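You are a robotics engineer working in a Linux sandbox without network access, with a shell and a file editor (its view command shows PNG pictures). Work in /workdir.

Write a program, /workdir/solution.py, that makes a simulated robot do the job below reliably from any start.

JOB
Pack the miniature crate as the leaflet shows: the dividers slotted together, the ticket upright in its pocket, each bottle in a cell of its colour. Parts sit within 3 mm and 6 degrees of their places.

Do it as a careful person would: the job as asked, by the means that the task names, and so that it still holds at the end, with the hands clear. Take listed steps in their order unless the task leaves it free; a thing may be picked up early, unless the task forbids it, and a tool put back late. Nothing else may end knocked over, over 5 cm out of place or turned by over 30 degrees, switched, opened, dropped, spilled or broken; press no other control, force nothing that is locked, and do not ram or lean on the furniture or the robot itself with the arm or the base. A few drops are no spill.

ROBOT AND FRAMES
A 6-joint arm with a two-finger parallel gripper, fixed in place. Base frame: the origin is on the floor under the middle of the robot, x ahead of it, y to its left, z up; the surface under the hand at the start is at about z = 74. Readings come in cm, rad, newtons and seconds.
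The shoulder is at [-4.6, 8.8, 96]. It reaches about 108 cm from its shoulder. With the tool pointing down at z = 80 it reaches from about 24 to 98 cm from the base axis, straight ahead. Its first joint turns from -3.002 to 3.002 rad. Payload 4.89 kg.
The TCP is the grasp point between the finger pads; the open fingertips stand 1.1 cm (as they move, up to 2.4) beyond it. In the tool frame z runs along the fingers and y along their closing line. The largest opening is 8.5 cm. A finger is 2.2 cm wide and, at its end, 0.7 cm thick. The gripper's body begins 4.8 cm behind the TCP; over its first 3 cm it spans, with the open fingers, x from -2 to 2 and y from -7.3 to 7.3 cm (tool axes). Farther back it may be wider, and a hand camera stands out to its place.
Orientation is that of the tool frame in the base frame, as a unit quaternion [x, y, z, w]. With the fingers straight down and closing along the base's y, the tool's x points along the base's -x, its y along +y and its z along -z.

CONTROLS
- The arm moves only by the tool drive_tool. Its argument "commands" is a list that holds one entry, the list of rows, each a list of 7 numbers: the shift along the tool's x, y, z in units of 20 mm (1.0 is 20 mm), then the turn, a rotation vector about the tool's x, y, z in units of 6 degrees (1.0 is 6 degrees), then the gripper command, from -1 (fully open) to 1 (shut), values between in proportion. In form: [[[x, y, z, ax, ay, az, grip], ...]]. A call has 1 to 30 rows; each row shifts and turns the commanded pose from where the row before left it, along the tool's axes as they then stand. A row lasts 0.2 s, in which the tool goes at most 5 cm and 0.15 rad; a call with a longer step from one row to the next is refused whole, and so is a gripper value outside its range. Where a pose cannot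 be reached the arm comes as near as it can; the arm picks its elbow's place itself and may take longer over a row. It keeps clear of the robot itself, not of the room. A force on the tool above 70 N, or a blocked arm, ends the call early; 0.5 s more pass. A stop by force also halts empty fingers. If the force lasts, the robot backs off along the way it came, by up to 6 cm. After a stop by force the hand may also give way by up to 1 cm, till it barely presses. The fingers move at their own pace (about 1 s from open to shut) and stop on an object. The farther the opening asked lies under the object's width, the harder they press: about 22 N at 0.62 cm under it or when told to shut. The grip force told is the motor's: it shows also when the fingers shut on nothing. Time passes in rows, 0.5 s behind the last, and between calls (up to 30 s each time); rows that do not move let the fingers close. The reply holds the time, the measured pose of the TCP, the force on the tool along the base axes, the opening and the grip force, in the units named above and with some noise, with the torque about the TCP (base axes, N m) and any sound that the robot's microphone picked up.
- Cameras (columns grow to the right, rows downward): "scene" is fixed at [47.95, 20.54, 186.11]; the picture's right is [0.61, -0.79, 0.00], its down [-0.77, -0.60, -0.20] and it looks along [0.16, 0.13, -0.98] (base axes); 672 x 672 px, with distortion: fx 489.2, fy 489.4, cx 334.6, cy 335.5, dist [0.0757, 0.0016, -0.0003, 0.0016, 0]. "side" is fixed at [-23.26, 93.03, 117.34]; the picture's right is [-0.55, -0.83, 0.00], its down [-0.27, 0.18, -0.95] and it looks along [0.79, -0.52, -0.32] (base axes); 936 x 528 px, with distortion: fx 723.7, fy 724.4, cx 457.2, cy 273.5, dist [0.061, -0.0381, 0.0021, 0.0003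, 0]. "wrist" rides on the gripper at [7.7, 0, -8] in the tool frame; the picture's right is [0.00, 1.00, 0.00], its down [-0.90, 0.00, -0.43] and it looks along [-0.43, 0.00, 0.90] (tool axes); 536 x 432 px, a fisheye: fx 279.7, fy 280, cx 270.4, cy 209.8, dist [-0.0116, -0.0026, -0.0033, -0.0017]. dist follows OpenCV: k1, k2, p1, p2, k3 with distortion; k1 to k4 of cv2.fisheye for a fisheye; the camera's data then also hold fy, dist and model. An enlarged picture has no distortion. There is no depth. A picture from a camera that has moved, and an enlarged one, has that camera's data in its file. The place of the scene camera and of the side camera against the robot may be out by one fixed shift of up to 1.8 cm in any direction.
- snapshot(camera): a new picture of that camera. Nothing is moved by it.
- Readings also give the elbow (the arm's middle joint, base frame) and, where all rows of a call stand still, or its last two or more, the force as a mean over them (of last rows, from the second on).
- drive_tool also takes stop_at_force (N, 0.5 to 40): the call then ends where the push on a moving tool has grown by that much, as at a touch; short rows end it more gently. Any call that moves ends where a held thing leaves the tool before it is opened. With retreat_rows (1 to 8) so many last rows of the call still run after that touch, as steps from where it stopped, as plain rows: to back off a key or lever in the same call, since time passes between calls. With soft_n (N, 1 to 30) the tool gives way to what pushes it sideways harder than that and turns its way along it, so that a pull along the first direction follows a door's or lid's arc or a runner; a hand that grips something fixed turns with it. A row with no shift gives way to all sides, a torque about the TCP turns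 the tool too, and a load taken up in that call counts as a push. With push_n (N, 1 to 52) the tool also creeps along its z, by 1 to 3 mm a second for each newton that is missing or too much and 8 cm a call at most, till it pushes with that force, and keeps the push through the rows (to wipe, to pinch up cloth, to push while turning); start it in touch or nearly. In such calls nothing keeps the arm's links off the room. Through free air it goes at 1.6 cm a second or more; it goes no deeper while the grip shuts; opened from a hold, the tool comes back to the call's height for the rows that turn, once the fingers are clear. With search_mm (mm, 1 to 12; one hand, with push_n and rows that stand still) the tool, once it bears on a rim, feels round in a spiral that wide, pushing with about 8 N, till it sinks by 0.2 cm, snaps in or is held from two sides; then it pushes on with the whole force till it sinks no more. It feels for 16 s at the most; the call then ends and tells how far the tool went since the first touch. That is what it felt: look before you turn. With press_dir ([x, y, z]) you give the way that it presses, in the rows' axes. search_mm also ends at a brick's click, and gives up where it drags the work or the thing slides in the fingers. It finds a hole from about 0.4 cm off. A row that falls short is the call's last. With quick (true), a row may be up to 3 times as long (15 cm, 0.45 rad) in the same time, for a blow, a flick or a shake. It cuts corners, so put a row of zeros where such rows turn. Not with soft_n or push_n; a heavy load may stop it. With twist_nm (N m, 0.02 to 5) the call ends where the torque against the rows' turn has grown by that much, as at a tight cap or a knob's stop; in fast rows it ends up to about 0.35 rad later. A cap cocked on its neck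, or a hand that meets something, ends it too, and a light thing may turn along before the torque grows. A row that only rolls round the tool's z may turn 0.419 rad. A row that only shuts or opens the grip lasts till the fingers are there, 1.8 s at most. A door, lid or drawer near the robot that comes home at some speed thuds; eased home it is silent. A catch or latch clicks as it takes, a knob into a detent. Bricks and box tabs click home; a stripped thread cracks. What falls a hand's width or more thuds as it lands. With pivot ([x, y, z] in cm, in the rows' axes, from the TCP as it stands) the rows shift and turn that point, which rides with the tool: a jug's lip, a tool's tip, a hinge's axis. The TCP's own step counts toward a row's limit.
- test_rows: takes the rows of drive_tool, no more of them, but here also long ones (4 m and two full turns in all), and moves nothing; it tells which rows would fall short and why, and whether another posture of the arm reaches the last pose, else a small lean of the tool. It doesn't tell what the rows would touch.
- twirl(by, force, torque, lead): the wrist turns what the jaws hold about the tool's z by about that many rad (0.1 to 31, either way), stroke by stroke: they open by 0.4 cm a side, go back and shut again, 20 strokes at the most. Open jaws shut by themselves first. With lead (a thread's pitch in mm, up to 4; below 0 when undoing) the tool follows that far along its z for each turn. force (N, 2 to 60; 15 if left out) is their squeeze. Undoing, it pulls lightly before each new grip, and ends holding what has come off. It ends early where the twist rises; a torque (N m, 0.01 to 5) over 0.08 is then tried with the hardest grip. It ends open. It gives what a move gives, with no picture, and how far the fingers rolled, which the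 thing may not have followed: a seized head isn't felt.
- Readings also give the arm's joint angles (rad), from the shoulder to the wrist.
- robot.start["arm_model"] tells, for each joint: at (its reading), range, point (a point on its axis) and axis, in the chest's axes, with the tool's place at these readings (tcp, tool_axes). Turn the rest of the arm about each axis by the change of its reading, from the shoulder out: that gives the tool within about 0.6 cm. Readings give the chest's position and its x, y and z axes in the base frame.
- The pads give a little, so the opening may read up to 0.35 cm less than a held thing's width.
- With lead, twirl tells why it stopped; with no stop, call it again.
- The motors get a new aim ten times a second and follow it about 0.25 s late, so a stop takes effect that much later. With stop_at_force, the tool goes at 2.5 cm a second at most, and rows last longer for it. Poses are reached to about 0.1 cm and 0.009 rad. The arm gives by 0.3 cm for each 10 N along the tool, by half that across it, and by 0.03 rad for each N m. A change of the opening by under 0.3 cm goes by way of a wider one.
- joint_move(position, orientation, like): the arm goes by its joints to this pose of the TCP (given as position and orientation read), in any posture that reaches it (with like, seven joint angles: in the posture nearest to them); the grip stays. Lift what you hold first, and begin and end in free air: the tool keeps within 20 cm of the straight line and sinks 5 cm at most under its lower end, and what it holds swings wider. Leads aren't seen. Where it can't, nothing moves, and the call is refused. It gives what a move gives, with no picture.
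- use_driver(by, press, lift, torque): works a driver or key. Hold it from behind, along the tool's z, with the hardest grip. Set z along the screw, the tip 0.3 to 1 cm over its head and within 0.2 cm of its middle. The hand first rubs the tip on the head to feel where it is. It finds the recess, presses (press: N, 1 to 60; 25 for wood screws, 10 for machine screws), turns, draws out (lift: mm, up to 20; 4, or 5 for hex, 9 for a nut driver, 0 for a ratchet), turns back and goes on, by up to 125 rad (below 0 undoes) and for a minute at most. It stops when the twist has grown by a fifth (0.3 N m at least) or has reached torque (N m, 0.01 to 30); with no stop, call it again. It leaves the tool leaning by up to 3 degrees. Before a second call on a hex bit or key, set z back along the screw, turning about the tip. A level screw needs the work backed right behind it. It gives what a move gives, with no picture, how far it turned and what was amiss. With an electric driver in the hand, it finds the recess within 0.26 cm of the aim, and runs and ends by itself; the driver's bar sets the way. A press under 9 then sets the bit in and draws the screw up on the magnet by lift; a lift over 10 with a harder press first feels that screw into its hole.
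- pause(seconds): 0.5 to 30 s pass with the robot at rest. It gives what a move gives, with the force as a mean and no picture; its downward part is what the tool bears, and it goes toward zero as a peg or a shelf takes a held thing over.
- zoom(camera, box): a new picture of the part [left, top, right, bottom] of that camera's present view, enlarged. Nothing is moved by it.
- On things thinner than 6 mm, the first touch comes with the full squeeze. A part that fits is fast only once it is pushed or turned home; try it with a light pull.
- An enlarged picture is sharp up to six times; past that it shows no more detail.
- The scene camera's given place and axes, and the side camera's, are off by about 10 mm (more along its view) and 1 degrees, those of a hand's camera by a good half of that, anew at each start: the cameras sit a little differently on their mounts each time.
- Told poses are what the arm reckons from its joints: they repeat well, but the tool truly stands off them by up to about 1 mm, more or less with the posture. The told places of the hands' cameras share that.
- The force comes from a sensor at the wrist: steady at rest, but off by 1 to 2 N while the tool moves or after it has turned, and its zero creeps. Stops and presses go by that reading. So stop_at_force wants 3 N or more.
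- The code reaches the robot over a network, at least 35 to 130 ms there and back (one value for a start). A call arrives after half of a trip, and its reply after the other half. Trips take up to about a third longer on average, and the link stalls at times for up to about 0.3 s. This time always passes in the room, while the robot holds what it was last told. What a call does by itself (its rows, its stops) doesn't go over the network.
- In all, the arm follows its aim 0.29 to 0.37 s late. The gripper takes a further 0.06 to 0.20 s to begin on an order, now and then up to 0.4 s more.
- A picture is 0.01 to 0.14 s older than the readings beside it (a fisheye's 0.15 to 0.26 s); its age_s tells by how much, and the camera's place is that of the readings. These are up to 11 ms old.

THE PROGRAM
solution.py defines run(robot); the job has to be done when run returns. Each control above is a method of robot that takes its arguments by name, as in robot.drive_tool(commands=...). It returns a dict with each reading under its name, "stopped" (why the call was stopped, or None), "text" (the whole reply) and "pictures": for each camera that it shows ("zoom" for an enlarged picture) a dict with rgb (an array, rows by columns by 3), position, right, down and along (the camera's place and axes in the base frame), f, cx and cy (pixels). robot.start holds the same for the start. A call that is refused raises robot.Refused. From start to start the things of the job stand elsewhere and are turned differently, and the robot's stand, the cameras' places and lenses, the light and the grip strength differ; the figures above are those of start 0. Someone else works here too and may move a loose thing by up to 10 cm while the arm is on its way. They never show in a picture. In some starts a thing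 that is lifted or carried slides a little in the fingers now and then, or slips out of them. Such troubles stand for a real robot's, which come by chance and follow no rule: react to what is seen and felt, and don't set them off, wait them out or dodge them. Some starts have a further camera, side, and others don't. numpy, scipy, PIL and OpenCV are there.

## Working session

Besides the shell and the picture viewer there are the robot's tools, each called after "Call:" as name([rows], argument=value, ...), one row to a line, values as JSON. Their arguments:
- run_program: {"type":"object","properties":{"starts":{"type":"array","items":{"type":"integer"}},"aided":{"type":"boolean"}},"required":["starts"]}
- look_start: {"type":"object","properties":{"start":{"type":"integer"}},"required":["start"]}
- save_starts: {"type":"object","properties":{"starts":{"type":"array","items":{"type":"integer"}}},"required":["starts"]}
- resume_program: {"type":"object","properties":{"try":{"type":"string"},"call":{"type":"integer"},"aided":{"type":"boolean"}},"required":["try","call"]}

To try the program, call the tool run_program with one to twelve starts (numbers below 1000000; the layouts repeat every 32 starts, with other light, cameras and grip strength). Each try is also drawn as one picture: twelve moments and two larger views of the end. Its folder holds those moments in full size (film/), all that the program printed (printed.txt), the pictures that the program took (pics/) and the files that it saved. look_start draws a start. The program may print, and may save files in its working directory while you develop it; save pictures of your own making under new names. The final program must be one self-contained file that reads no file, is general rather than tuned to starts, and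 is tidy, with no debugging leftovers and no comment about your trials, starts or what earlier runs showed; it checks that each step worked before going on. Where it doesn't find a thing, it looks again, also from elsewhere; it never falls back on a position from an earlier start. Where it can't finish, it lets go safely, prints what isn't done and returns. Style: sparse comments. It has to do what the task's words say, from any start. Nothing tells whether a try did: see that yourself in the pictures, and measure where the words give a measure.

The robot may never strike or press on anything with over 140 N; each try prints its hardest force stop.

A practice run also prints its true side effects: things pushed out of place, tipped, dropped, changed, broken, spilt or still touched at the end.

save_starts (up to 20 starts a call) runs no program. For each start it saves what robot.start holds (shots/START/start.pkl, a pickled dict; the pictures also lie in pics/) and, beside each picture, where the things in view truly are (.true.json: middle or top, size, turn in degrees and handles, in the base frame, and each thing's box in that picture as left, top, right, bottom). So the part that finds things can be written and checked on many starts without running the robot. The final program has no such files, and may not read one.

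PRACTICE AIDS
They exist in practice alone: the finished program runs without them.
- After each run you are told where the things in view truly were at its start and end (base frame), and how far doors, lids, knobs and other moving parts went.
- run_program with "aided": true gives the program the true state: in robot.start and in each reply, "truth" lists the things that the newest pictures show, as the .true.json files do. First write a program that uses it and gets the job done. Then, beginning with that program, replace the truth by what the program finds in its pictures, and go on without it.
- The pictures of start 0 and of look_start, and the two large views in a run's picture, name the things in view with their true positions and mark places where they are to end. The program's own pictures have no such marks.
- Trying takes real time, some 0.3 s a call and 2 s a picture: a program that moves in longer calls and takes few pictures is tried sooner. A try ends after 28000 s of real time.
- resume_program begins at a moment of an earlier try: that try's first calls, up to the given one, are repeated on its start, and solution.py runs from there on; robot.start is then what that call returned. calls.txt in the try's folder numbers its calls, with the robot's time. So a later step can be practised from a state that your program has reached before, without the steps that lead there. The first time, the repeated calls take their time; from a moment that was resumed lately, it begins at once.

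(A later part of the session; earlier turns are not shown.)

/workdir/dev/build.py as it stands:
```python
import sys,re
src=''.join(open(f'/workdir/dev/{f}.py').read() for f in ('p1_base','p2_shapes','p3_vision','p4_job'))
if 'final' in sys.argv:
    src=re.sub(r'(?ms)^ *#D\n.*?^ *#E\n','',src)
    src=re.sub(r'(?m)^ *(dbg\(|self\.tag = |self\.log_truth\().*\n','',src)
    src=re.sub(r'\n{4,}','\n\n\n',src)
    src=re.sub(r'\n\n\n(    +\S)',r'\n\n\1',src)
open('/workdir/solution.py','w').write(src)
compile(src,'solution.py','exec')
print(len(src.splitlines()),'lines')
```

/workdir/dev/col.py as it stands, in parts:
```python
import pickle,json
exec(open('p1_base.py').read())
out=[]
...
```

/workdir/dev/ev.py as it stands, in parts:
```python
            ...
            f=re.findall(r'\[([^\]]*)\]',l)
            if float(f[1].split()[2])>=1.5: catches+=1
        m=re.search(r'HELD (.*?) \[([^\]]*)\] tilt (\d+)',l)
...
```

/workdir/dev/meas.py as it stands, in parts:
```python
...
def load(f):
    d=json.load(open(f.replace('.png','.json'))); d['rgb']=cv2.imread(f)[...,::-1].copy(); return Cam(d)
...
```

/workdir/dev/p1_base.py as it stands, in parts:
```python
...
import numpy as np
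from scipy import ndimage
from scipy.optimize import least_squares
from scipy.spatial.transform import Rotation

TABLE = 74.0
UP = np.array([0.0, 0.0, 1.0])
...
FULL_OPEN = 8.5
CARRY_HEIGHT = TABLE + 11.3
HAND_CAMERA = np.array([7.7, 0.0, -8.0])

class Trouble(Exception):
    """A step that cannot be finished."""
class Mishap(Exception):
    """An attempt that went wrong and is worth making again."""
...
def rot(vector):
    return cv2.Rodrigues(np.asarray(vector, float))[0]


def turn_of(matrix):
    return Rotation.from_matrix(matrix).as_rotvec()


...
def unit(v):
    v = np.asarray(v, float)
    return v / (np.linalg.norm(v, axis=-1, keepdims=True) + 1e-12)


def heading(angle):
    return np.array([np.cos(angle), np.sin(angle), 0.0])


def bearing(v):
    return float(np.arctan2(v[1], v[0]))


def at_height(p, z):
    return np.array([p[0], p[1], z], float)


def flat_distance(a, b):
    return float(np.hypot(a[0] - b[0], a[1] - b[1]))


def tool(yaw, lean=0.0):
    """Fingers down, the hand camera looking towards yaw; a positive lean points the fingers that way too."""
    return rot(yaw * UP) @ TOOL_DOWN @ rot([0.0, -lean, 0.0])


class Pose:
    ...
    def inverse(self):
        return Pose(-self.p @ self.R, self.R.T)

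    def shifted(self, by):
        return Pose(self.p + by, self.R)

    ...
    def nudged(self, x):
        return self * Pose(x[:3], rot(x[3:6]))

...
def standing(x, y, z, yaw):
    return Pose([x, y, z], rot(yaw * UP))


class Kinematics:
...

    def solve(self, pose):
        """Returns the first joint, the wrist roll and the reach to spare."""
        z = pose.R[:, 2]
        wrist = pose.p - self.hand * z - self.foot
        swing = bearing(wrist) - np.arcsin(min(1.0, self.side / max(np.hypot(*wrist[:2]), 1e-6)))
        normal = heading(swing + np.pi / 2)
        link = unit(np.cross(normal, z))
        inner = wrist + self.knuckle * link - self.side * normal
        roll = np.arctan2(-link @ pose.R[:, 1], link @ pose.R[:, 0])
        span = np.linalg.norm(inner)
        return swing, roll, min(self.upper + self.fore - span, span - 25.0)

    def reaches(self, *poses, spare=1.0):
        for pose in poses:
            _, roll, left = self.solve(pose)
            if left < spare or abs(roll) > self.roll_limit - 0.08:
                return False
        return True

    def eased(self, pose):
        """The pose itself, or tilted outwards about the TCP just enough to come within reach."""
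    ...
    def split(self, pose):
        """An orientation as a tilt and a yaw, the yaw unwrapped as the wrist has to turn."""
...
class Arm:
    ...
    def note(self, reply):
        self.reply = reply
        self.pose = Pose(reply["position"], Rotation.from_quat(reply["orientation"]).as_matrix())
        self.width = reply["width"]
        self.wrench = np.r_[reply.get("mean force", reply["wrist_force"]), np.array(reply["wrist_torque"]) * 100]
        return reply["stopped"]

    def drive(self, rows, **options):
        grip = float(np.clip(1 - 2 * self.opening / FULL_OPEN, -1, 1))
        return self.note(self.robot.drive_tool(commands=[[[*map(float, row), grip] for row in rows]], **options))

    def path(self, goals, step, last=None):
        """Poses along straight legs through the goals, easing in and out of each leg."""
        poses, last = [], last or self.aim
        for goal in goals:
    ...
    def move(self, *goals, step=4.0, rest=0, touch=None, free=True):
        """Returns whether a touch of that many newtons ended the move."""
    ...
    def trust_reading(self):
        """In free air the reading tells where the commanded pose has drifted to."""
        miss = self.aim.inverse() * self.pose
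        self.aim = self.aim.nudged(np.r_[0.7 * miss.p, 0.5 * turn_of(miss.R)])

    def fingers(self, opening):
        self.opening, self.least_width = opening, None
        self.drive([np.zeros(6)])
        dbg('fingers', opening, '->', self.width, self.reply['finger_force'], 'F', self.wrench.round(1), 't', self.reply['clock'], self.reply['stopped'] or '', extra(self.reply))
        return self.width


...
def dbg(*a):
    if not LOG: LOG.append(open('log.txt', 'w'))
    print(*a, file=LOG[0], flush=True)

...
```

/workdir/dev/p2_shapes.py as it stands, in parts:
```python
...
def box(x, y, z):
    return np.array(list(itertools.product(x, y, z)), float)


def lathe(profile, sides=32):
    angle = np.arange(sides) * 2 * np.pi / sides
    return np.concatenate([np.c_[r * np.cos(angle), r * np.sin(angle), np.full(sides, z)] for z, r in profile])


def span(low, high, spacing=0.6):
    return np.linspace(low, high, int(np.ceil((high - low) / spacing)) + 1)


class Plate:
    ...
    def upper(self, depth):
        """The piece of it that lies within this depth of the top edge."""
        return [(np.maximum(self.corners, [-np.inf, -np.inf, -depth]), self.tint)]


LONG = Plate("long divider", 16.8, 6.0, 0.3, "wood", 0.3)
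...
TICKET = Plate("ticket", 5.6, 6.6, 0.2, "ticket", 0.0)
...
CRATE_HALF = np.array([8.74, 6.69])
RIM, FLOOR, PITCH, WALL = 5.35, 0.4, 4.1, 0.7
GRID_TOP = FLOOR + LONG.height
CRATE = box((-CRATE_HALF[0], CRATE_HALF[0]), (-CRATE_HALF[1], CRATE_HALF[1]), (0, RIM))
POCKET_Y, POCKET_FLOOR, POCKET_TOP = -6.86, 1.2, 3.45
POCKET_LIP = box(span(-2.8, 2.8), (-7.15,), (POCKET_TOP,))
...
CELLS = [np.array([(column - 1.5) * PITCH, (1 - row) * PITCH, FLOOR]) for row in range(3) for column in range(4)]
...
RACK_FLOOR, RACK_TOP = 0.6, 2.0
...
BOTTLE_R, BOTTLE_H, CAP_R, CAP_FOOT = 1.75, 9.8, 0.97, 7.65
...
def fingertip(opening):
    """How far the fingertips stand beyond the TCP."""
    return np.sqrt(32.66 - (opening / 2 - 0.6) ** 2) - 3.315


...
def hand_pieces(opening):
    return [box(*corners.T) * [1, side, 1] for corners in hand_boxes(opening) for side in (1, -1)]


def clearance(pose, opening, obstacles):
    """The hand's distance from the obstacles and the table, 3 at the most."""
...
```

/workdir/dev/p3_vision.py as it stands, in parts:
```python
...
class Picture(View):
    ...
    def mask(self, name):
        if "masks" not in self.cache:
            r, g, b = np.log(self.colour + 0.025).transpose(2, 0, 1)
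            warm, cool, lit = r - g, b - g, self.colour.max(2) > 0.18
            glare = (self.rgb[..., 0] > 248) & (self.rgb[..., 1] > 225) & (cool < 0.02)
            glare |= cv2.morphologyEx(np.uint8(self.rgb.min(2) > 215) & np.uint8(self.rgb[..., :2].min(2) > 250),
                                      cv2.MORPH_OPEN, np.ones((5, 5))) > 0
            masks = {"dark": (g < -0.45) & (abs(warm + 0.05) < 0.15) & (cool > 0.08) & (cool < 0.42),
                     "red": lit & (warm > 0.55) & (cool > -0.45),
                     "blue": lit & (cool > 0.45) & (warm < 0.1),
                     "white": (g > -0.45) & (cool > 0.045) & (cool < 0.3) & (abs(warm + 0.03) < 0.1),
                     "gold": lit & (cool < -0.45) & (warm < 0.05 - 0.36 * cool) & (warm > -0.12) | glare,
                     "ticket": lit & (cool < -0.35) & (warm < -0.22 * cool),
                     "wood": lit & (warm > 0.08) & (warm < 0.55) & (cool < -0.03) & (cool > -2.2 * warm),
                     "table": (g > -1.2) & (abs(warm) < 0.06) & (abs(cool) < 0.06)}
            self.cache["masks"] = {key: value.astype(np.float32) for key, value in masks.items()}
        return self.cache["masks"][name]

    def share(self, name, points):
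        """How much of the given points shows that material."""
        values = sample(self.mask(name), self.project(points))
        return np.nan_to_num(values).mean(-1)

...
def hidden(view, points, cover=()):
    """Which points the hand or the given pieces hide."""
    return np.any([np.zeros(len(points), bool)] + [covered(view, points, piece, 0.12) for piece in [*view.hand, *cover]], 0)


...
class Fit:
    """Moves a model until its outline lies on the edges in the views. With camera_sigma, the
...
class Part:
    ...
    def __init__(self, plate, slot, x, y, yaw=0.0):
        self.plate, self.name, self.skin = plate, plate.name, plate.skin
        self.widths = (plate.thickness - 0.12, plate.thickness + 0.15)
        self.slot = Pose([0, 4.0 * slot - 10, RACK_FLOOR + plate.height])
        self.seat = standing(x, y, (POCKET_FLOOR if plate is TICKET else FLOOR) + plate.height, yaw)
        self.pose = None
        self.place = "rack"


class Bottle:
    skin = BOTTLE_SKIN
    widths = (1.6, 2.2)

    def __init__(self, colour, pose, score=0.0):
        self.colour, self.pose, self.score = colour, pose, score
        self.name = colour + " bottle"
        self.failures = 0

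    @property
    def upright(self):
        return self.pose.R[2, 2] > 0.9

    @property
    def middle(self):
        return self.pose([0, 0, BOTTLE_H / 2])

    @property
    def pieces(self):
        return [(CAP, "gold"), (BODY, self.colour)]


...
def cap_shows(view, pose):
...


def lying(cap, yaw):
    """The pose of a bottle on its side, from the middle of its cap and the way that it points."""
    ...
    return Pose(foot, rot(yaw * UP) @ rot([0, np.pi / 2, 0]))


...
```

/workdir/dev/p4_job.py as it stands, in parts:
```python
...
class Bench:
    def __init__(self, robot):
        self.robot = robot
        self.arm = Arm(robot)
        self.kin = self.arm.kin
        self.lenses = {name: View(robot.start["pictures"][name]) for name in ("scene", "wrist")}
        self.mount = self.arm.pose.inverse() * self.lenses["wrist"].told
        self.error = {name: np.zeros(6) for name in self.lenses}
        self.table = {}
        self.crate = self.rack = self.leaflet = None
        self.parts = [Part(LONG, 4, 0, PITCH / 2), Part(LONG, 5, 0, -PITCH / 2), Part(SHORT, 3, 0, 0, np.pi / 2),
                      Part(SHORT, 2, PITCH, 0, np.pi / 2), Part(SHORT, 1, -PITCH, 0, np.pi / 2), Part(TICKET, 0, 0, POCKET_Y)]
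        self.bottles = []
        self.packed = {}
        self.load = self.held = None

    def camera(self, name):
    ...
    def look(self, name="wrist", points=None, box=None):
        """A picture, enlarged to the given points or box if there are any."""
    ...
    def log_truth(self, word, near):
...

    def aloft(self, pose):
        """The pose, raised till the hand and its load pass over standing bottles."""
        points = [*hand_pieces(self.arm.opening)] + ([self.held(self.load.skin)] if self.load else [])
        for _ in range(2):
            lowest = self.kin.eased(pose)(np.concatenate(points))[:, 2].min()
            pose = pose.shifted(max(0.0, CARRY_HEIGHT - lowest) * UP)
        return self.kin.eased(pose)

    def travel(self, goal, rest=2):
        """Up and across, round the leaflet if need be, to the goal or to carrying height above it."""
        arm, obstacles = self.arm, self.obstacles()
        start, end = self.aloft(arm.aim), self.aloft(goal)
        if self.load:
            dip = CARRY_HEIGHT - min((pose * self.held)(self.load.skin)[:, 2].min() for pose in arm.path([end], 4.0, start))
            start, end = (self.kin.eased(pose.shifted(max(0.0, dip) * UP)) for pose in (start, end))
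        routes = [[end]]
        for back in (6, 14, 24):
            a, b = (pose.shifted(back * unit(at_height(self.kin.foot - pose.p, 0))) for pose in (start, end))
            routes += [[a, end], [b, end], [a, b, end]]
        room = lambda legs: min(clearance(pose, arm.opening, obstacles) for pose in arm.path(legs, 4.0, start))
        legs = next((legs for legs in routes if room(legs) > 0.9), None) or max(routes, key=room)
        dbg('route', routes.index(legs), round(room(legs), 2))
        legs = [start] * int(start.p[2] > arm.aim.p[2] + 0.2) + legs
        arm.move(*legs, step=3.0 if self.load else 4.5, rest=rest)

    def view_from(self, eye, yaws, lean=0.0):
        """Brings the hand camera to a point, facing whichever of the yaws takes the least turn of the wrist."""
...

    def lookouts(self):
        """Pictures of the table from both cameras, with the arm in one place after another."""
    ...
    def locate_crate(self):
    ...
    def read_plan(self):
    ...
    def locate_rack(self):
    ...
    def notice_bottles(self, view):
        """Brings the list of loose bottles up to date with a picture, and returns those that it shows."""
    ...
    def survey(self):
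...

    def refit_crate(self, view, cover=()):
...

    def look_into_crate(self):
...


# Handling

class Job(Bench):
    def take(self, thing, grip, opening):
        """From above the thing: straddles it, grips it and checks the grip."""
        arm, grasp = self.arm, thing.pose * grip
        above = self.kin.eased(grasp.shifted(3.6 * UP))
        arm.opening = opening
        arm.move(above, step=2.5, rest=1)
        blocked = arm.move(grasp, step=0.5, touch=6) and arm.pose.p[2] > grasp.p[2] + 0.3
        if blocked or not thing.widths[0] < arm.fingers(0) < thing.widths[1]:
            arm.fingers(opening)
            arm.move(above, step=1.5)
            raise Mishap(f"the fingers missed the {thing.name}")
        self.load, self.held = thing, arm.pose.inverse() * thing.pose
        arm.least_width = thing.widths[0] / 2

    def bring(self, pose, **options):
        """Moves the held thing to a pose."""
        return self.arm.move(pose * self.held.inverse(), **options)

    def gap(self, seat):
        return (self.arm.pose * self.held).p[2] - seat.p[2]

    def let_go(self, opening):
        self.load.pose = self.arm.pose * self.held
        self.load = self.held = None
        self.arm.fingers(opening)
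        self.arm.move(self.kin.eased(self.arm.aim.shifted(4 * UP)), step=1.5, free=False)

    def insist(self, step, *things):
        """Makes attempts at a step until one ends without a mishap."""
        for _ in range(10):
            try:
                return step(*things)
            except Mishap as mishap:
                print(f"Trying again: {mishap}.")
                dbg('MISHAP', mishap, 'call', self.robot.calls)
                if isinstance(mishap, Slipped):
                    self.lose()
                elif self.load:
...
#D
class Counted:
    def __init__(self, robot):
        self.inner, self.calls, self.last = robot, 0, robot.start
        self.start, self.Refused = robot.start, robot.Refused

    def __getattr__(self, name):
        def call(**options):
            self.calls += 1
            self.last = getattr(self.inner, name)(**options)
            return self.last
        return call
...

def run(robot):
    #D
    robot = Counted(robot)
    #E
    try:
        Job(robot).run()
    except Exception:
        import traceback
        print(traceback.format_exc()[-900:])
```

```bash
cd /workdir/dev; cp p4_job.py old/p4_draft2.py; python - <<'E'
s=open('p1_base.py').read()
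s=s.replace("CARRY_HEIGHT = TABLE + 11.3\n","HAND_HEIGHT, CARRY_HEIGHT = TABLE + 11.3, TABLE + 12.8\n")
s=s.replace('''    def solve(self, pose):
        """Returns the first joint, the wrist roll and the reach to spare."""
        z = pose.R[:, 2]
        wrist = pose.p - self.hand * z - self.foot
        swing = bearing(wrist) - np.arcsin(min(1.0, self.side / max(np.hypot(*wrist[:2]), 1e-6)))
        normal = heading(swing + np.pi / 2)
        link = unit(np.cross(normal, z))
        inner''','''    def wrist(self, pose):
        """The first joint, the wrist's centre as seen from that joint, and the axes of the two joints before it."""
        wrist = pose.p - self.hand * pose.R[:, 2] - self.foot
        swing = bearing(wrist) - np.arcsin(min(1.0, self.side / max(np.hypot(*wrist[:2]), 1e-6)))
        normal = heading(swing + np.pi / 2)
        return swing, wrist, normal, unit(np.cross(normal, pose.R[:, 2]))

    def wrist_clearance(self, pose, obstacles):
        _, wrist, normal, link = self.wrist(pose)
        corner = wrist + self.knuckle * link
        balls = self.foot + np.r_[np.linspace(wrist - 2 * link, corner, 4), np.linspace(corner + 2 * normal, corner - 15 * normal, 5)]
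        return min(cdist(balls, obstacles).min(initial=np.inf), balls[:, 2].min() - TABLE) - 5.0

    def solve(self, pose):
        """Returns the first joint, the wrist roll and the reach to spare."""
        swing, wrist, normal, link = self.wrist(pose)
        inner''')
s=s.replace("from scipy import ndimage\nfrom scipy.optimize import least_squares\n","from scipy.spatial.distance import cdist\n")
s=s.replace('''        return self.note(self.robot.drive_tool(commands=[[[*map(float, row), grip] for row in rows]], **options))
''','''        try:
            return self.note(self.robot.drive_tool(commands=[[[*map(float, row), grip] for row in rows]], **options))
        except self.robot.Refused as refusal:
            return f"the move was refused ({refusal})"
''')
open('p1_base.py','w').write(s)
s=open('p2_shapes.py').read()
s=s.replace("-6.86, 1.2, 3.45","-6.86, 1.4, 3.45")
open('p2_shapes.py','w').write(s)
s=open('p3_vision.py').read()
s=s.replace('''            glare = (self.rgb[..., 0] > 248) & (self.rgb[..., 1] > 225) & (cool < 0.02)
            glare |= cv2.morphologyEx(np.uint8(self.rgb.min(2) > 215) & np.uint8(self.rgb[..., :2].min(2) > 250),
                                      cv2.MORPH_OPEN, np.ones((5, 5))) > 0
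''','''            level = self.rgb / max(215.0, np.sort(self.rgb[..., 0], axis=None)[-40])
            burnt = np.uint8((level.min(2) > 0.84) & (level[..., :2].min(2) > 0.98))
            glare = ((level[..., 0] > 0.97) & (level[..., 1] > 0.88) & (cool < 0.02)
                     | (g > 0.4) & (cool < -0.07) & (warm < 0.07) | (cv2.morphologyEx(burnt, cv2.MORPH_OPEN, np.ones((5, 5))) > 0))
''')
s=s.replace('''        self.slot = Pose([0, 4.0 * slot - 10''','''        self.slot = Pose([0, 4.0 * slot - 10''')
s=s.replace('''        self.widths = (plate.thickness - 0.12, plate.thickness + 0.15)
''','')
s=s.replace('''    widths = (1.6, 2.2)
''','')
open('p3_vision.py','w').write(s)

s=open('p4_job.py').read()
s=s.replace('''    def aloft(self, pose):
        """The pose, raised till the hand and its load pass over standing bottles."""
        points = [*hand_pieces(self.arm.opening)] + ([self.held(self.load.skin)] if self.load else [])
        for _ in range(2):
            lowest = self.kin.eased(pose)(np.concatenate(points))[:, 2].min()
            pose = pose.shifted(max(0.0, CARRY_HEIGHT - lowest) * UP)
        return self.kin.eased(pose)
''','''    def room(self, pose, opening, obstacles):
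        return min(clearance(pose, opening, obstacles), self.kin.wrist_clearance(pose, obstacles))

    def shortfall(self, pose):
        """How much higher the hand and its load have to be to pass over standing bottles."""
        lack = HAND_HEIGHT - pose(np.concatenate(hand_pieces(self.arm.opening)))[:, 2].min()
        if self.load:
            lack = max(lack, CARRY_HEIGHT - (pose * self.held)(self.load.skin)[:, 2].min())
        return max(0.0, lack)

    def aloft(self, pose):
        for _ in range(2):
            pose = pose.shifted(self.shortfall(self.kin.eased(pose)) * UP)
        return self.kin.eased(pose)
''')
s=s.replace('''        if self.load:
            dip = CARRY_HEIGHT - min((pose * self.held)(self.load.skin)[:, 2].min() for pose in arm.path([end], 4.0, start))
            start, end = (self.kin.eased(pose.shifted(max(0.0, dip) * UP)) for pose in (start, end))
''','''        dip = max(self.shortfall(pose) for pose in arm.path([end], 4.0, start))
        start, end = (self.kin.eased(pose.shifted(dip * UP)) for pose in (start, end))
''')
s=s.replace("min(clearance(pose, arm.opening, obstacles) for pose in arm.path(legs, 4.0, start))","min(self.room(pose, arm.opening, obstacles) for pose in arm.path(legs, 4.0, start))")
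head=s[:s.index('# Handling')]
tail=s[s.index('#D\nclass Counted'):s.index('def run(robot):')]
open('p4_bench.py','w').write(head.rstrip('\n')+'\n')
job='''

# Handling

class Hands(Bench):
    def take(self, thing, grip, opening, width):
        """From above the thing: straddles it, grips it and checks that it is as wide as it should be."""
        arm, grasp = self.arm, thing.pose * grip
        above = self.kin.eased(grasp.shifted(3.6 * UP))
        if np.linalg.norm(turn_of(arm.aim.R.T @ above.R)) > 0.35 or flat_distance(arm.aim.p, above.p) > 2.5:
            self.travel(above, rest=0)
        arm.opening = opening
        arm.move(above, step=2.5, rest=1)
        blocked = arm.move(grasp, step=0.5, touch=6) and arm.pose.p[2] > grasp.p[2] + 0.3
        if blocked or abs(arm.fingers(0) - width) > 0.12 + 0.1 * width:
            arm.fingers(opening)
            arm.move(above, step=1.5)
            raise Mishap(f"the fingers missed the {thing.name}")
        self.load, self.held, self.source = thing, arm.pose.inverse() * thing.pose, thing.pose
        arm.least_width = 0.35 * width

    def bring(self, pose, **options):
        """Moves the held thing to a pose."""
        return self.arm.move(pose * self.held.inverse(), **options)

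    def gap(self, seat):
        return (self.arm.pose * self.held).p[2] - seat.p[2]

    def let_go(self, opening):
        self.load.pose = self.arm.pose * self.held
        self.load = self.held = None
        self.arm.fingers(opening)
        self.arm.move(self.kin.eased(self.arm.aim.shifted(4 * UP)), step=1.5, free=False)

    def lower_onto(self, pose, force=5):
        """Carries the held thing to a pose and lowers it till it bears on what is there."""
        self.travel(pose * self.held.inverse(), rest=0)
        self.bring(pose.shifted(3 * UP), step=1.5)
        self.bring(pose.shifted(-0.6 * UP), step=0.25, touch=force)

    def free_place(self, poses, opening):
        """One of the poses for the held thing, moved to a bare spot of the table where the hand has room."""
        view, obstacles = self.look("scene"), self.obstacles()
        spots = self.front(box(span(-24, 24, 3), span(-21, 9, 3), (0,)))
        roll = self.kin.solve(self.arm.aim)[1]
        for margin, spot in itertools.product((4.0, 2.0), sorted(spots, key=lambda spot: flat_distance(spot, self.front([0, -15, 0])))):
            options = [pose.shifted(spot) for pose in poses]
            for pose in sorted(options, key=lambda pose: abs(self.kin.solve(pose * self.held.inverse())[1] - roll)):
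                hand, shadow = pose * self.held.inverse(), pose(self.load.skin[::3]) * [1, 1, 0]
                if (self.kin.reaches(hand, hand.shifted(8 * UP)) and view.share("table", shadow + TABLE * UP) > 0.95
                        and cdist(shadow, obstacles * [1, 1, 0]).min() > margin
                        and min(self.room(hand.shifted(rise * UP), opening, obstacles) for rise in (0, 4, 8)) > 0.25 * margin):
                    return pose
        return None


class Plates(Hands):
    def plate_grips(self, plate):
        """Grips on the top edge in the plate's frame, each with a cost that is least for the firmest."""
        depths = (2.1,) if plate is TICKET else (3.0, 2.2, 1.5)
        for lean in np.radians([0, -10, 10, -20, 20, -30, -40, -50]):
            for depth, flip in itertools.product(depths, (0, np.pi)):
                R = tool(flip, lean)
                tip = depth - 1.1 * abs(np.sin(lean))
                x = -1.55 * R[0, 0] if plate is TICKET else np.sign(R[0, 2]) * tip * abs(np.tan(lean)) * (0.5 if plate is LONG else 1)
                yield abs(lean) + 0.1 * (lean > 0) - 0.15 * depth, Pose(np.array([x, 0, -tip]) - fingertip(0) * R[:, 2], R)

    def plan_plate(self, part):
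        """The best grip and seat (a divider fits either way round) that are within reach and clear of all else."""
        obstacles = self.obstacles(part)
        seats = [part.seat] if part.plate is TICKET else [part.seat, part.seat * standing(0, 0, 0, np.pi)]
        roll = self.kin.solve(self.arm.aim)[1]
        options = []
        for (cost, grip), seat, tilt in itertools.product(self.plate_grips(part.plate), seats, (0, 0.07, -0.07, 0.14, -0.14, 0.24, -0.24)):
            tilted = Pose([0, 0, -1], rot([tilt, 0, 0])) * Pose([0, 0, 1]) * grip
            a, b = part.pose * tilted, self.crate * seat * grip
            if self.kin.reaches(a, a.shifted(1.5 * UP), b, b.shifted(9 * UP)):
                turns = abs(self.kin.solve(a)[1] - self.kin.solve(b)[1]) + 0.5 * abs(self.kin.solve(a)[1] - roll)
                options.append((cost + 8 * abs(tilt) + 0.03 * turns, grip, tilted, seat))
        for _, grip, tilted, seat in sorted(options, key=lambda option: option[0]):
            if min(self.room(part.pose * tilted, 2.0, obstacles), self.room(self.crate * seat * grip, 1.2, obstacles)) > 0.12:
                dbg('plan', part.name, grip.p.round(2), 'lean', np.degrees(np.arccos(-grip.R[2, 2])).round(), 'tilt', turn_of(grip.R.T @ tilted.R).round(2))
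                return grip, tilted, seat
        raise Trouble(f"the {part.name} is out of reach")

    def see_standing(self, part):
        """Looks at a plate from above and corrects its pose; tells whether it stands there."""
        plate = part.plate
        self.arm.opening = 6.0
        self.travel(part.pose * self.plan_plate(part)[1])
        self.tag = plate.name + ' hover'
        view = self.look(points=part.pose(plate.corners * [1 + 3.5 / plate.length, 15, 1]))
        showing = plate.upper(plate.height - (RACK_TOP - RACK_FLOOR) * (plate is TICKET))
        fit = Fit([view], showing, part.pose, np.array([1.0, 0.6, 0.03, 0.02, 0, 0.04]), (1.0, 0.8, 0.6, 0.3, 0.15), in_sight)
        dbg('plate', plate.name, np.round(fit.shift, 3), round(fit.support, 2), np.round(fit.pose.p, 2), np.degrees(fit.pose.yaw))
        self.log_truth(plate.name, fit.pose([0, 0, -plate.height / 2]))
        if fit.support > 0.55:
            part.pose = standing(*fit.pose([0, 0, -plate.height + 1])[:2], part.pose.p[2], fit.pose.yaw)
        return fit.support > 0.55

    def pick_plate(self, part):
        """Takes the plate from the rack and returns the way round in which it is to sit in the crate."""
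        if not self.see_standing(part):
            self.locate_rack()
            if not self.see_standing(part):
                raise Trouble(f"the {part.name} is not in the rack")
        grip, tilted, seat = self.plan_plate(part)
        self.take(part, tilted, 2.0, part.plate.thickness)
        self.held = grip.inverse()
        self.arm.move(self.kin.eased(self.arm.aim.shifted(2.0 * UP)), step=0.7, free=False)
        return seat

    def check_held_plate(self, seat, slack):
        """One picture of the held plate and the crate together, so that the camera's errors cancel."""
        plate = self.load.plate
        pose = self.aloft(seat * self.held.inverse())
        eye = pose(HAND_CAMERA)
        end = min(((pose * self.held)([side * plate.length / 2, 0, -plate.height]) for side in (-1, 1)), key=lambda p: flat_distance(p, eye))
        backdrop = eye + (end - eye) * (TABLE + 3.4 - eye[2]) / (end[2] - eye[2])
        wanted = np.clip(self.crate.inverse()(eye + seat.p - backdrop)[:2], 3 - CRATE_HALF, CRATE_HALF - 3)
        self.travel(pose.shifted((self.crate([*wanted, 0]) - eye) * [1, 1, 0]))
        expected = self.arm.pose * self.held
        self.tag = plate.name + ' check'
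        view = self.look(points=np.r_[self.crate(CRATE * [1.1, 1.15, 1]), expected(plate.corners * [1.1, 1, 0.5])])
        wood = [part.pose(part.plate.corners) for part in self.parts if part.place == "crate" and plate is not TICKET]
        fit = Fit([view], plate.upper(plate.height), expected, np.array([slack, 0.05, 0.2, 0.01, 0.003, 0.01]),
                  (4 * slack, 0.3, 0.15, 0.1), lambda view, pose, points, tint: ~hidden(view, points, wood))
        dbg('held', plate.name, fit.shift.round(3), round(fit.support, 2))
        self.log_truth(plate.name, fit.pose([0, 0, -plate.height / 2]))
        if fit.support > 0.5:
            self.held = self.held.nudged(fit.shift * [1, 1, 0, 1, 0, 1])
        self.refit_crate(view, [fit.pose(plate.corners)])

    def feel(self, seat, zero):
        """The force on the held plate in the seat's axes, and its moment about the middle of the lower edge."""
        force, torque = np.split(self.arm.wrench - zero, 2)
        middle = (self.arm.pose * self.held)([0, 0, -self.load.plate.height])
        return force @ seat.R, (torque + np.cross(self.arm.pose.p - middle, force)) @ seat.R[:, 1]

    def feel_way_in(self, seat, top, mouth, inside):
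        """Lowers the plate in small steps, giving way wherever it catches. top, mouth and inside are heights over the
        seat: where it is free, where it can first catch, and where it is guided. Returns the corrected seat or None."""
        arm, plate, height = self.arm, self.load.plate, mouth + 0.5
        self.bring(seat.shifted(top * UP), step=1.5, rest=2)
        if self.bring(seat.shifted(height * UP), step=0.14, touch=3):
            height = self.gap(seat) + 0.5
        self.bring(seat.shifted(height * UP), rest=3, free=False)
        zero, offset, catches, guesses = arm.wrench, np.zeros(3), 0, 0
        while height > inside:
            height -= 0.14
            self.bring(seat * Pose(offset + height * UP), rest=2, free=False)
            force, moment = self.feel(seat, zero)
            dbg('   feel', round(height, 2), offset.round(2), force.round(1), round(moment, 1), (seat.inverse() * arm.pose * self.held).p.round(2))
            if force[2] < 2.4:
                if np.linalg.norm(force) < 0.8:
                    arm.trust_reading()
                    zero = 0.7 * zero + 0.3 * arm.wrench
                offset[:2] += 0.025 * np.sign(force[:2]) * np.maximum(abs(force[:2]) - 0.8, 0)
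                continue
            catches += 1
            if catches > 10 or abs(offset).max() > 0.7:
                return None
            height = self.gap(seat) + 0.28
            self.bring(seat * Pose(offset + height * UP), rest=1, free=False)
            cue = np.array([force[0] + moment / (plate.length / 2) * (plate is not TICKET), force[1]]) / force[2]
            if (abs(cue) > (0.5, 0.4)).any():
                offset[:2] += 0.09 * np.sign(cue) * (abs(cue) > (0.5, 0.4))
            else:
                guesses += 1
                side = np.sign(moment + 1e-3) if guesses == 1 else -side
                offset[int(plate is not TICKET)] = side * 0.13 * ((guesses + 1) // 2)
            self.bring(seat * Pose(offset + height * UP), rest=1)
        return seat * Pose(offset)

    def insert_plate(self, seat):
        """Tells whether the held plate went home."""
        plate = self.load.plate
        if plate is TICKET:
            past_rim = seat * Pose([0, -0.3, RIM - POCKET_FLOOR - 0.3])
            self.bring(past_rim.shifted(3.5 * UP), step=1.5, rest=1)
            if self.bring(past_rim, step=0.25, touch=4):
                return False
            seat = self.feel_way_in(seat * Pose([0, -0.04, 0]), RIM - POCKET_FLOOR - 0.3, POCKET_TOP - POCKET_FLOOR, 1.3)
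        else:
            mouth = (RIM if plate is LONG else GRID_TOP - 0.2) - FLOOR
            seat = self.feel_way_in(seat, mouth + 3.0, mouth, RIM - FLOOR - 0.9)
        for force in (6, 14) if seat else ():
            self.bring(seat.shifted(-0.15 * UP), step=0.3, touch=force)
            dbg('gap', self.gap(seat))
            if self.gap(seat) < 0.8:
                break
        return bool(seat) and self.gap(seat) < (1.2 if plate is TICKET else 2.5)

    def level_plate(self):
        """Stands the held plate on the table, which sets it level in the fingers and tells how deep it is held."""
        plate = self.load.plate
        place = self.free_place([standing(0, 0, plate.height, yaw) for yaw in self.crate.yaw + np.arange(8) * np.pi / 4], 1.0)
        if place:
            self.lower_onto(place, 12)
            self.arm.move(self.arm.aim, rest=2, free=False)
            dbg('NOTE levelled', self.gap(place))
            self.held = self.held * Pose(-self.gap(place) * UP)

    def seated(self, part, view, cover=()):
        seat, plate = self.crate * part.seat, part.plate
        top_edge = lambda view, pose, points, tint: (pose.inverse()(points)[:, 2] > -0.1) & ~hidden(view, points, cover)
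        fit = Fit([view], plate.upper(0.5), seat, np.array([0.1, 0.15, 0.3, 0, 0.04, 0.01]), (0.4, 0.2, 0.1), top_edge)
        shows = view.share(plate.tint, fit.pose(box(span(0.3, plate.length - 0.3) - plate.length / 2, (0,), (-0.5,))))
        dbg('seated', part.name, fit.shift.round(3), round(fit.support, 2), round(shows, 2))
        self.log_truth(part.name, seat([0, 0, -part.plate.height / 2]))
        return shows > 0.7 and fit.support > 0.3 and abs(fit.shift[2]) < 0.35 and abs(fit.shift[4]) < 0.05

    def fit_plate(self, part):
        seat = self.pick_plate(part)
        for attempt in range(4):
            self.check_held_plate(self.crate * seat, 0.3 if attempt else 0.15)
            if self.insert_plate(self.crate * seat):
                break
            dbg('NOTE insertion failed')
            self.arm.move(self.aloft(self.arm.aim), step=1.0)
            self.level_plate()
        else:
            raise Mishap(f"the {part.name} does not enter")
        self.let_go(1.2)
        self.tag = part.name + ' placed'
        if not self.seated(part, self.look_into_crate()):
            dbg('NOT SEATED')
            print('NOT SEATED', part.name)
        part.pose, part.place = self.crate * part.seat, "crate"


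class Bottles(Hands):
    def cap_grip(self, yaw, lean):
        R = tool(yaw, lean)
        return Pose(np.array([0, 0, BOTTLE_H - 1.1]) - (fingertip(2 * CAP_R) - 1.0) * R[:, 2], R)

    def best_grip(self, foot, leans, opening, obstacles):
        """The cap grip on a bottle standing here that is in reach, has room and needs the least lean and turn."""
        roll, options = self.kin.solve(self.arm.aim)[1], []
        for lean, yaw in itertools.product(leans, self.crate.yaw + np.arange(24) * np.pi / 12):
            grip = self.cap_grip(yaw, lean)
            pose = Pose(foot) * grip
            if self.kin.reaches(pose, pose.shifted(3 * UP)):
                options.append((abs(lean) + 0.15 * (lean > 0) + 0.04 * abs(self.kin.solve(pose)[1] - roll), lean, grip))
        best = (np.inf, None, None)
        for cost, lean, grip in sorted(options, key=lambda option: option[0]):
            if cost < best[0]:
                pose = Pose(foot) * grip
                room = min(self.room(self.kin.eased(pose.shifted(rise * UP)), opening, obstacles) for rise in (0, 5))
                if room > 0.05:
                    best = min(best, (cost + 0.5 * max(0, 1 - room) ** 2, lean, grip), key=lambda option: option[0])
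        return best[1:]

    def choose_bottle(self, colour):
        wanted = lambda: [bottle for bottle in self.bottles if bottle.colour == colour]
        if not wanted():
            self.survey()
        if not wanted():
            for view in self.lookouts():
                self.notice_bottles(view)
                if wanted():
                    break
            else:
                raise Trouble(f"no {colour} bottle was found")
        return min(wanted(), key=lambda bottle: flat_distance(bottle.middle, self.crate.p) + 30 * bottle.failures)

    def grip_for(self, bottle):
        leans = np.radians([0, -8, 8, -16, 16, -24, 24, -32, -40, -46, -52])
        lean, grip = self.best_grip(bottle.pose.p, leans, 3.6, self.obstacles(bottle))
        if not grip:
            raise Mishap(f"no grip on the {bottle.name} is within reach")
        return lean, grip

    def sight_bottle(self, bottle):
        """Goes above a bottle and finds its exact pose."""
        for _ in range(3):
            expected, upright = bottle.middle, bottle.upright
            if upright:
                self.arm.opening = 6.0
                self.travel(self.aloft(Pose(bottle.pose.p) * self.grip_for(bottle)[1]).shifted(2.5 * UP))
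            else:
                self.view_from(expected + 23 * UP, bearing(expected - self.kin.foot) + np.arange(4) * np.pi / 2, -0.2)
            self.tag = 'bottle hover'
            view = self.look(points=at_height(expected, TABLE) + lathe([(0, 9), (10, 7)]))
            if bottle not in self.notice_bottles(view):
                if bottle in self.bottles:
                    self.bottles.remove(bottle)
                self.notice_bottles(self.look())
                raise Mishap(f"the {bottle.name} is not where it was")
            if flat_distance(bottle.middle, expected) < 2 and bottle.upright == upright:
                break
        sigma = np.array([1, 1, 0, 0, 0, 0] if bottle.upright else [0, 1, 1, 0.2, 0, 0])
        fit = Fit([view], bottle.pieces, bottle.pose, sigma, (0.6, 0.3, 0.15), bottle_edges)
        dbg('fit', round(bottle.score, 2), np.round(fit.shift, 2), round(fit.support, 2), 'moved', (fit.pose([0, 0, 4.9]) - expected).round(1))
        self.log_truth(bottle.colour, fit.pose([0, 0, 4.9]))
        bottle.pose = fit.pose

    def stand_up(self, bottle):
        """Grips a fallen bottle by its body, aslant, and stands it on a free spot, or else lays it where that can be done."""
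        obstacles, yaw = self.obstacles(), bearing(bottle.pose.R[:, 2])
        for slant, flip in itertools.product(np.radians([45, 52, 38, 30, 15, 0, -15, -30, -45]), (0, 1)):
            R = tool(yaw + flip * np.pi, slant if flip else -slant)
            depth = min(1.3, (BOTTLE_R - 0.3 - 1.1 * abs(np.sin(slant))) / np.cos(slant))
            grasp = Pose(bottle.pose([0, 0, 4.3]) - (fingertip(2 * BOTTLE_R) - depth) * R[:, 2], R)
            if (self.kin.reaches(grasp, grasp.shifted(3 * UP))
                    and min(self.room(grasp.shifted(rise * UP), 5.2, obstacles) for rise in (0, 3, 6, 9)) > 0.1):
                break
        else:
            raise Mishap(f"the fallen {bottle.name} cannot be gripped")
        dbg('NOTE stand up', np.degrees(slant), flip)
        self.take(bottle, bottle.pose.inverse() * grasp, 5.2, 2 * BOTTLE_R)
        self.arm.move(self.aloft(self.arm.aim), step=2.0)
        yaws = self.crate.yaw + np.arange(12) * np.pi / 6
        place = self.free_place([standing(0, 0, 0, yaw) for yaw in yaws], 5.2) if slant > 0.5 else None
        place = place or self.free_place([lying(np.zeros(3), yaw).shifted(-TABLE * UP) for yaw in yaws], 5.2) or self.source
        self.lower_onto(place)
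        self.let_go(5.2)
        bottle.pose = place

    def fill_cell(self, cell, colour):
        arm, bottle = self.arm, self.choose_bottle(colour)
        bottle.failures += 1
        for _ in range(4):
            self.sight_bottle(bottle)
            if bottle.upright:
                break
            self.stand_up(bottle)
        else:
            raise Mishap(f"the {bottle.name} does not stay standing")
        lean, grip = self.grip_for(bottle)
        foot = self.crate(CELLS[cell])
        _, placing = self.best_grip(foot, [lean], 2.7, self.obstacles(bottle))
        if not placing:
            raise Mishap("the hand has no room at the cell")
        self.take(bottle, grip, 3.6, 2 * CAP_R)
        seat = standing(*foot, bearing(placing.R[:, 1]) - bearing(grip.R[:, 1]))
        self.travel(seat * self.held.inverse(), rest=0)
        for offset in ((0, 0), (0.3, 0), (-0.3, 0), (0, 0.3), (0, -0.3)):
            aim = seat.shifted(self.crate.R[:, :2] @ offset)
            self.bring(aim.shifted((GRID_TOP + 1.6) * UP), step=1.5, rest=2)
            if not self.bring(aim.shifted(4.6 * UP), step=0.25, touch=5):
                self.bring(aim.shifted(-0.15 * UP), step=0.45, touch=6)
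            dbg('gap', self.gap(seat))
            if self.gap(seat) < 2.0:
                break
        else:
            raise Mishap(f"the {bottle.name} does not enter its cell")
        self.let_go(2.7)
        bottle.pose = Pose(foot)
        self.bottles.remove(bottle)
        self.packed[cell] = bottle
        arm.opening = 6.0
        arm.move(self.kin.eased(arm.aim.shifted(3 * UP)), rest=2)
        self.tag = 'bottle placed'
        view = self.look(points=self.crate(CRATE * [1.1, 1.2, 1.8]))
        self.log_truth(bottle.colour, bottle.middle)
        if not cap_shows(view, bottle.pose):
            print('CAP NOT SEEN', cell)
            dbg('CAP NOT SEEN', cell)


class Job(Plates, Bottles):
    def put_back(self):
        """Returns the held thing to where it was taken from."""
        thing = self.load
        self.arm.move(self.aloft(self.arm.aim), step=1.5)
        self.lower_onto(self.source)
        self.let_go(self.arm.width + 1.4)
        thing.pose = self.source

    def insist(self, step, *things):
        """Makes attempts at a step until one ends without a mishap."""
        for _ in range(10):
            try:
                if self.load:
                    self.put_back()
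                return step(*things)
            except Mishap as mishap:
                print(f"Trying again: {mishap}.")
                dbg('MISHAP', mishap, 'call', self.robot.calls)
                if isinstance(mishap, Slipped):
                    self.load = self.held = None
        raise Trouble("too many attempts went wrong")

    def run(self):
        self.locate_crate()
        plan = self.read_plan()
        self.locate_rack()
        self.survey()
        for part in self.parts:
            self.insist(self.fit_plate, part)
        for cell, colour in enumerate(plan):
            self.insist(self.fill_cell, cell, colour)
        self.tag = 'final'
        view = self.look_into_crate()
        print('caps', sum(int(cap_shows(view, Pose(self.crate(cell)))) for cell in CELLS))


'''+tail+'''def run(robot):
    #D
    robot = Counted(robot)
    #E
    try:
        Job(robot).run()
    except Exception:
        import traceback
        dbg(traceback.format_exc())
        print(traceback.format_exc()[-200:])
'''
open('p5_job.py','w').write(job)
s=open('build.py').read().replace("'p4_job')","'p4_bench','p5_job')")
open('build.py','w').write(s)
s=open('p4_bench.py').read()
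s=s.replace("        self.load = self.held = None\n","        self.load = self.held = self.source = None\n")
open('p4_bench.py','w').write(s)
E
rm p4_job.py; python build.py; grep -n "ndimage\|least_squares" p*.py; sed -i 's/>=1.5: catches/>=2.4: catches/' ev.py
```

```text
1475 lines
```

Call:
run_program(starts=[3,5,6], aided=true)

```text
start 3: the program ran to its end; ended at 676 s after 388 calls; force stops 0; side effects: none; picture: runs/012_start3/film.png
truly, at the start (base frame, cm): long divider middle [31.4, 73.6, 77.6], turned -16.0 degrees; long divider middle [32.5, 77.4, 77.6], turned -16.0 degrees; short divider middle [28.1, 62.0, 77.6], turned -16.0 degrees; short divider middle [29.2, 65.9, 77.6], turned -16.0 degrees; short divider middle [30.3, 69.7, 77.6], turned -16.0 degrees; batch ticket middle [27.1, 58.3, 77.9], turned -16.0 degrees; round red miniature middle [75.2, 52.8, 78.9], turned -24.0 degrees; round blue miniature middle [69.7, 61.6, 78.9], turned -65.0 degrees; round white miniature middle [89.7, 34.7, 78.9], turned 139.0 degrees; round red miniature middle [39.3, 45.2, 78.9], turned -92.0 degrees; round blue miniature middle [94.0, 40.2, 78.9], turned 21.0 degrees; round white miniature middle [65.3, 37.8, 78.9], turned 61.0 degrees; round red miniature middle [54.6, 33.8, 78.9], turned -74.0 degrees; round blue miniature middle [85.0, 31.5, 78.9], turned -123.0 degrees; round white miniature middle [82.8, 50.2, 78.9], turned -103.0 degrees; round red miniature middle [72.7, 40.2, 78.9], turned -2.0 degrees
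truly, at the end (base frame, cm): long divider middle [56.3, 53.4, 77.4], turned -45.0 degrees; long divider middle [53.4, 50.5, 77.4], turned -45.0 degrees; short divider middle [51.9, 54.8, 77.4], turned 45.0 degrees; short divider middle [57.8, 49.0, 77.4], turned 45.0 degrees; short divider middle [54.9, 51.9, 77.4], turned 45.0 degrees; batch ticket middle [50.0, 47.1, 78.7], turned -45.0 degrees; round red miniature middle [56.4, 50.6, 79.3], turned -24.0 degrees; round blue miniature middle [50.5, 56.2, 79.3], turned -20.0 degrees; round white miniature middle [47.7, 53.5, 79.3], turned 139.0 degrees; round red miniature middle [53.4, 59.2, 79.3], turned -92.0 degrees; round blue miniature middle [53.5, 47.6, 79.3], turned 22.0 degrees; round white miniature middle [59.2, 53.3, 79.3], turned 76.0 degrees; round red miniature middle [62.2, 50.5, 79.3], turned -59.0 degrees; round blue miniature middle [59.3, 47.6, 79.3], turned -108.0 degrees; round white miniature middle [53.4, 53.3, 79.3], turned -103.0 degrees; round red miniature middle [50.7, 50.4, 79.3], turned 73.0 degrees
Trying again: it slipped out of the fingers.
Trying again: it slipped out of the fingers.
caps 12

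start 5: the program ran to its end; ended at 161 s after 100 calls; force stops 0; side effects: none; picture: runs/012_start5/film.png
truly, at the start (base frame, cm): long divider middle [29.4, 72.3, 77.6], turned -46.0 degrees; long divider middle [32.3, 75.1, 77.6], turned -46.0 degrees; short divider middle [20.7, 64.0, 77.6], turned -46.0 degrees; short divider middle [23.6, 66.8, 77.6], turned -46.0 degrees; short divider middle [26.5, 69.6, 77.6], turned -46.0 degrees; batch ticket middle [17.9, 61.3, 77.9], turned -46.0 degrees; round red miniature middle [61.2, 40.6, 78.9], turned -146.0 degrees; round blue miniature middle [87.7, 51.9, 78.9], turned -109.0 degrees; round white miniature middle [46.8, 39.2, 78.9], turned 14.0 degrees; round red miniature middle [69.2, 59.8, 78.9], turned 127.0 degrees; round blue miniature middle [38.3, 32.2, 78.9], turned -25.0 degrees; round white miniature middle [68.5, 44.3, 78.9], turned 5.0 degrees; round red miniature middle [61.8, 67.4, 78.9], turned 178.0 degrees; round blue miniature middle [78.6, 36.9, 78.9], turned -23.0 degrees; round white miniature middle [44.8, 73.1, 78.9], turned -16.0 degrees; round red miniature middle [60.4, 17.5, 78.9], turned -13.0 degrees
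truly, at the end (base frame, cm): long divider middle [52.7, 57.0, 77.4], turned -45.0 degrees; long divider middle [49.9, 54.0, 77.4], turned -45.0 degrees; short divider middle [20.7, 64.0, 77.6], turned -46.0 degrees; short divider middle [23.6, 66.8, 77.6], turned -46.0 degrees; short divider middle [29.3, 71.8, 76.3], turned -47.0 degrees; batch ticket middle [17.9, 61.3, 77.9], turned -46.0 degrees; round red miniature middle [61.2, 40.6, 78.9], turned -146.0 degrees; round blue miniature middle [87.7, 51.9, 78.9], turned -109.0 degrees; round white miniature middle [46.8, 39.2, 78.9], turned 14.0 degrees; round red miniature middle [69.2, 59.8, 78.9], turned 127.0 degrees; round blue miniature middle [38.3, 32.2, 78.9], turned -25.0 degrees; round white miniature middle [68.5, 44.3, 78.9], turned 5.0 degrees; round red miniature middle [61.8, 67.4, 78.9], turned 178.0 degrees; round blue miniature middle [78.6, 36.9, 78.9], turned -23.0 degrees; round white miniature middle [44.8, 73.1, 78.9], turned -16.0 degrees; round red miniature middle [60.4, 17.5, 78.9], turned -13.0 degrees
Trying again: it slipped out of the fingers.
plate
    seat = self.pick_plate(part)
  File "solution.py", line 1158, in pick_plate
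    raise Trouble(f"the {part.name} is not in the rack")
<run_path>.Trouble: the short divider is not in the rack

start 6: the program ran to its end; ended at 271 s after 168 calls; force stops 0; side effects: none; picture: runs/012_start6/film.png
truly, at the start (base frame, cm): long divider middle [38.2, 80.1, 77.6], turned -27.0 degrees; long divider middle [40.0, 83.7, 77.6], turned -27.0 degrees; short divider middle [32.8, 69.4, 77.6], turned -27.0 degrees; short divider middle [34.6, 72.9, 77.6], turned -27.0 degrees; short divider middle [36.4, 76.5, 77.6], turned -27.0 degrees; batch ticket middle [31.1, 65.9, 77.9], turned -27.0 degrees; round red miniature middle [83.7, 45.9, 78.9], turned -117.0 degrees; round blue miniature middle [76.1, 35.0, 78.9], turned -1.0 degrees; round white miniature middle [80.6, 40.0, 78.9], turned -13.0 degrees; round red miniature middle [71.6, 54.9, 78.9], turned 11.0 degrees; round blue miniature middle [44.6, 40.2, 78.9], turned -161.0 degrees; round white miniature middle [71.1, 25.3, 78.9], turned -67.0 degrees; round red miniature middle [68.4, 31.2, 78.9], turned -133.0 degrees; round blue miniature middle [67.0, 49.6, 78.9], turned -93.0 degrees; round white miniature middle [53.5, 37.8, 78.9], turned 125.0 degrees; round red miniature middle [46.8, 33.4, 78.9], turned 73.0 degrees
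truly, at the end (base frame, cm): long divider middle [52.6, 57.0, 77.4], turned -45.0 degrees; long divider middle [49.8, 54.1, 77.4], turned -45.0 degrees; short divider middle [34.2, 72.1, 76.3], turned -27.0 degrees; short divider middle [54.1, 52.6, 77.4], turned -135.0 degrees; short divider middle [51.2, 55.5, 77.4], turned -135.0 degrees; batch ticket middle [31.0, 65.8, 77.9], turned -27.0 degrees; round red miniature middle [83.7, 45.9, 78.9], turned -117.0 degrees; round blue miniature middle [76.1, 35.0, 78.9], turned -1.0 degrees; round white miniature middle [80.6, 40.0, 78.9], turned -13.0 degrees; round red miniature middle [71.6, 54.9, 78.9], turned 11.0 degrees; round blue miniature middle [44.6, 40.2, 78.9], turned -161.0 degrees; round white miniature middle [71.1, 25.3, 78.9], turned -67.0 degrees; round red miniature middle [68.4, 31.2, 78.9], turned -133.0 degrees; round blue miniature middle [67.0, 49.6, 78.9], turned -93.0 degrees; round white miniature middle [53.5, 37.8, 78.9], turned 125.0 degrees; round red miniature middle [46.8, 33.4, 78.9], turned 73.0 degrees
Trying again: it slipped out of the fingers.
plate
    seat = self.pick_plate(part)
  File "solution.py", line 1158, in pick_plate
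    raise Trouble(f"the {part.name} is not in the rack")
<run_path>.Trouble: the short divider is not in the rack
```

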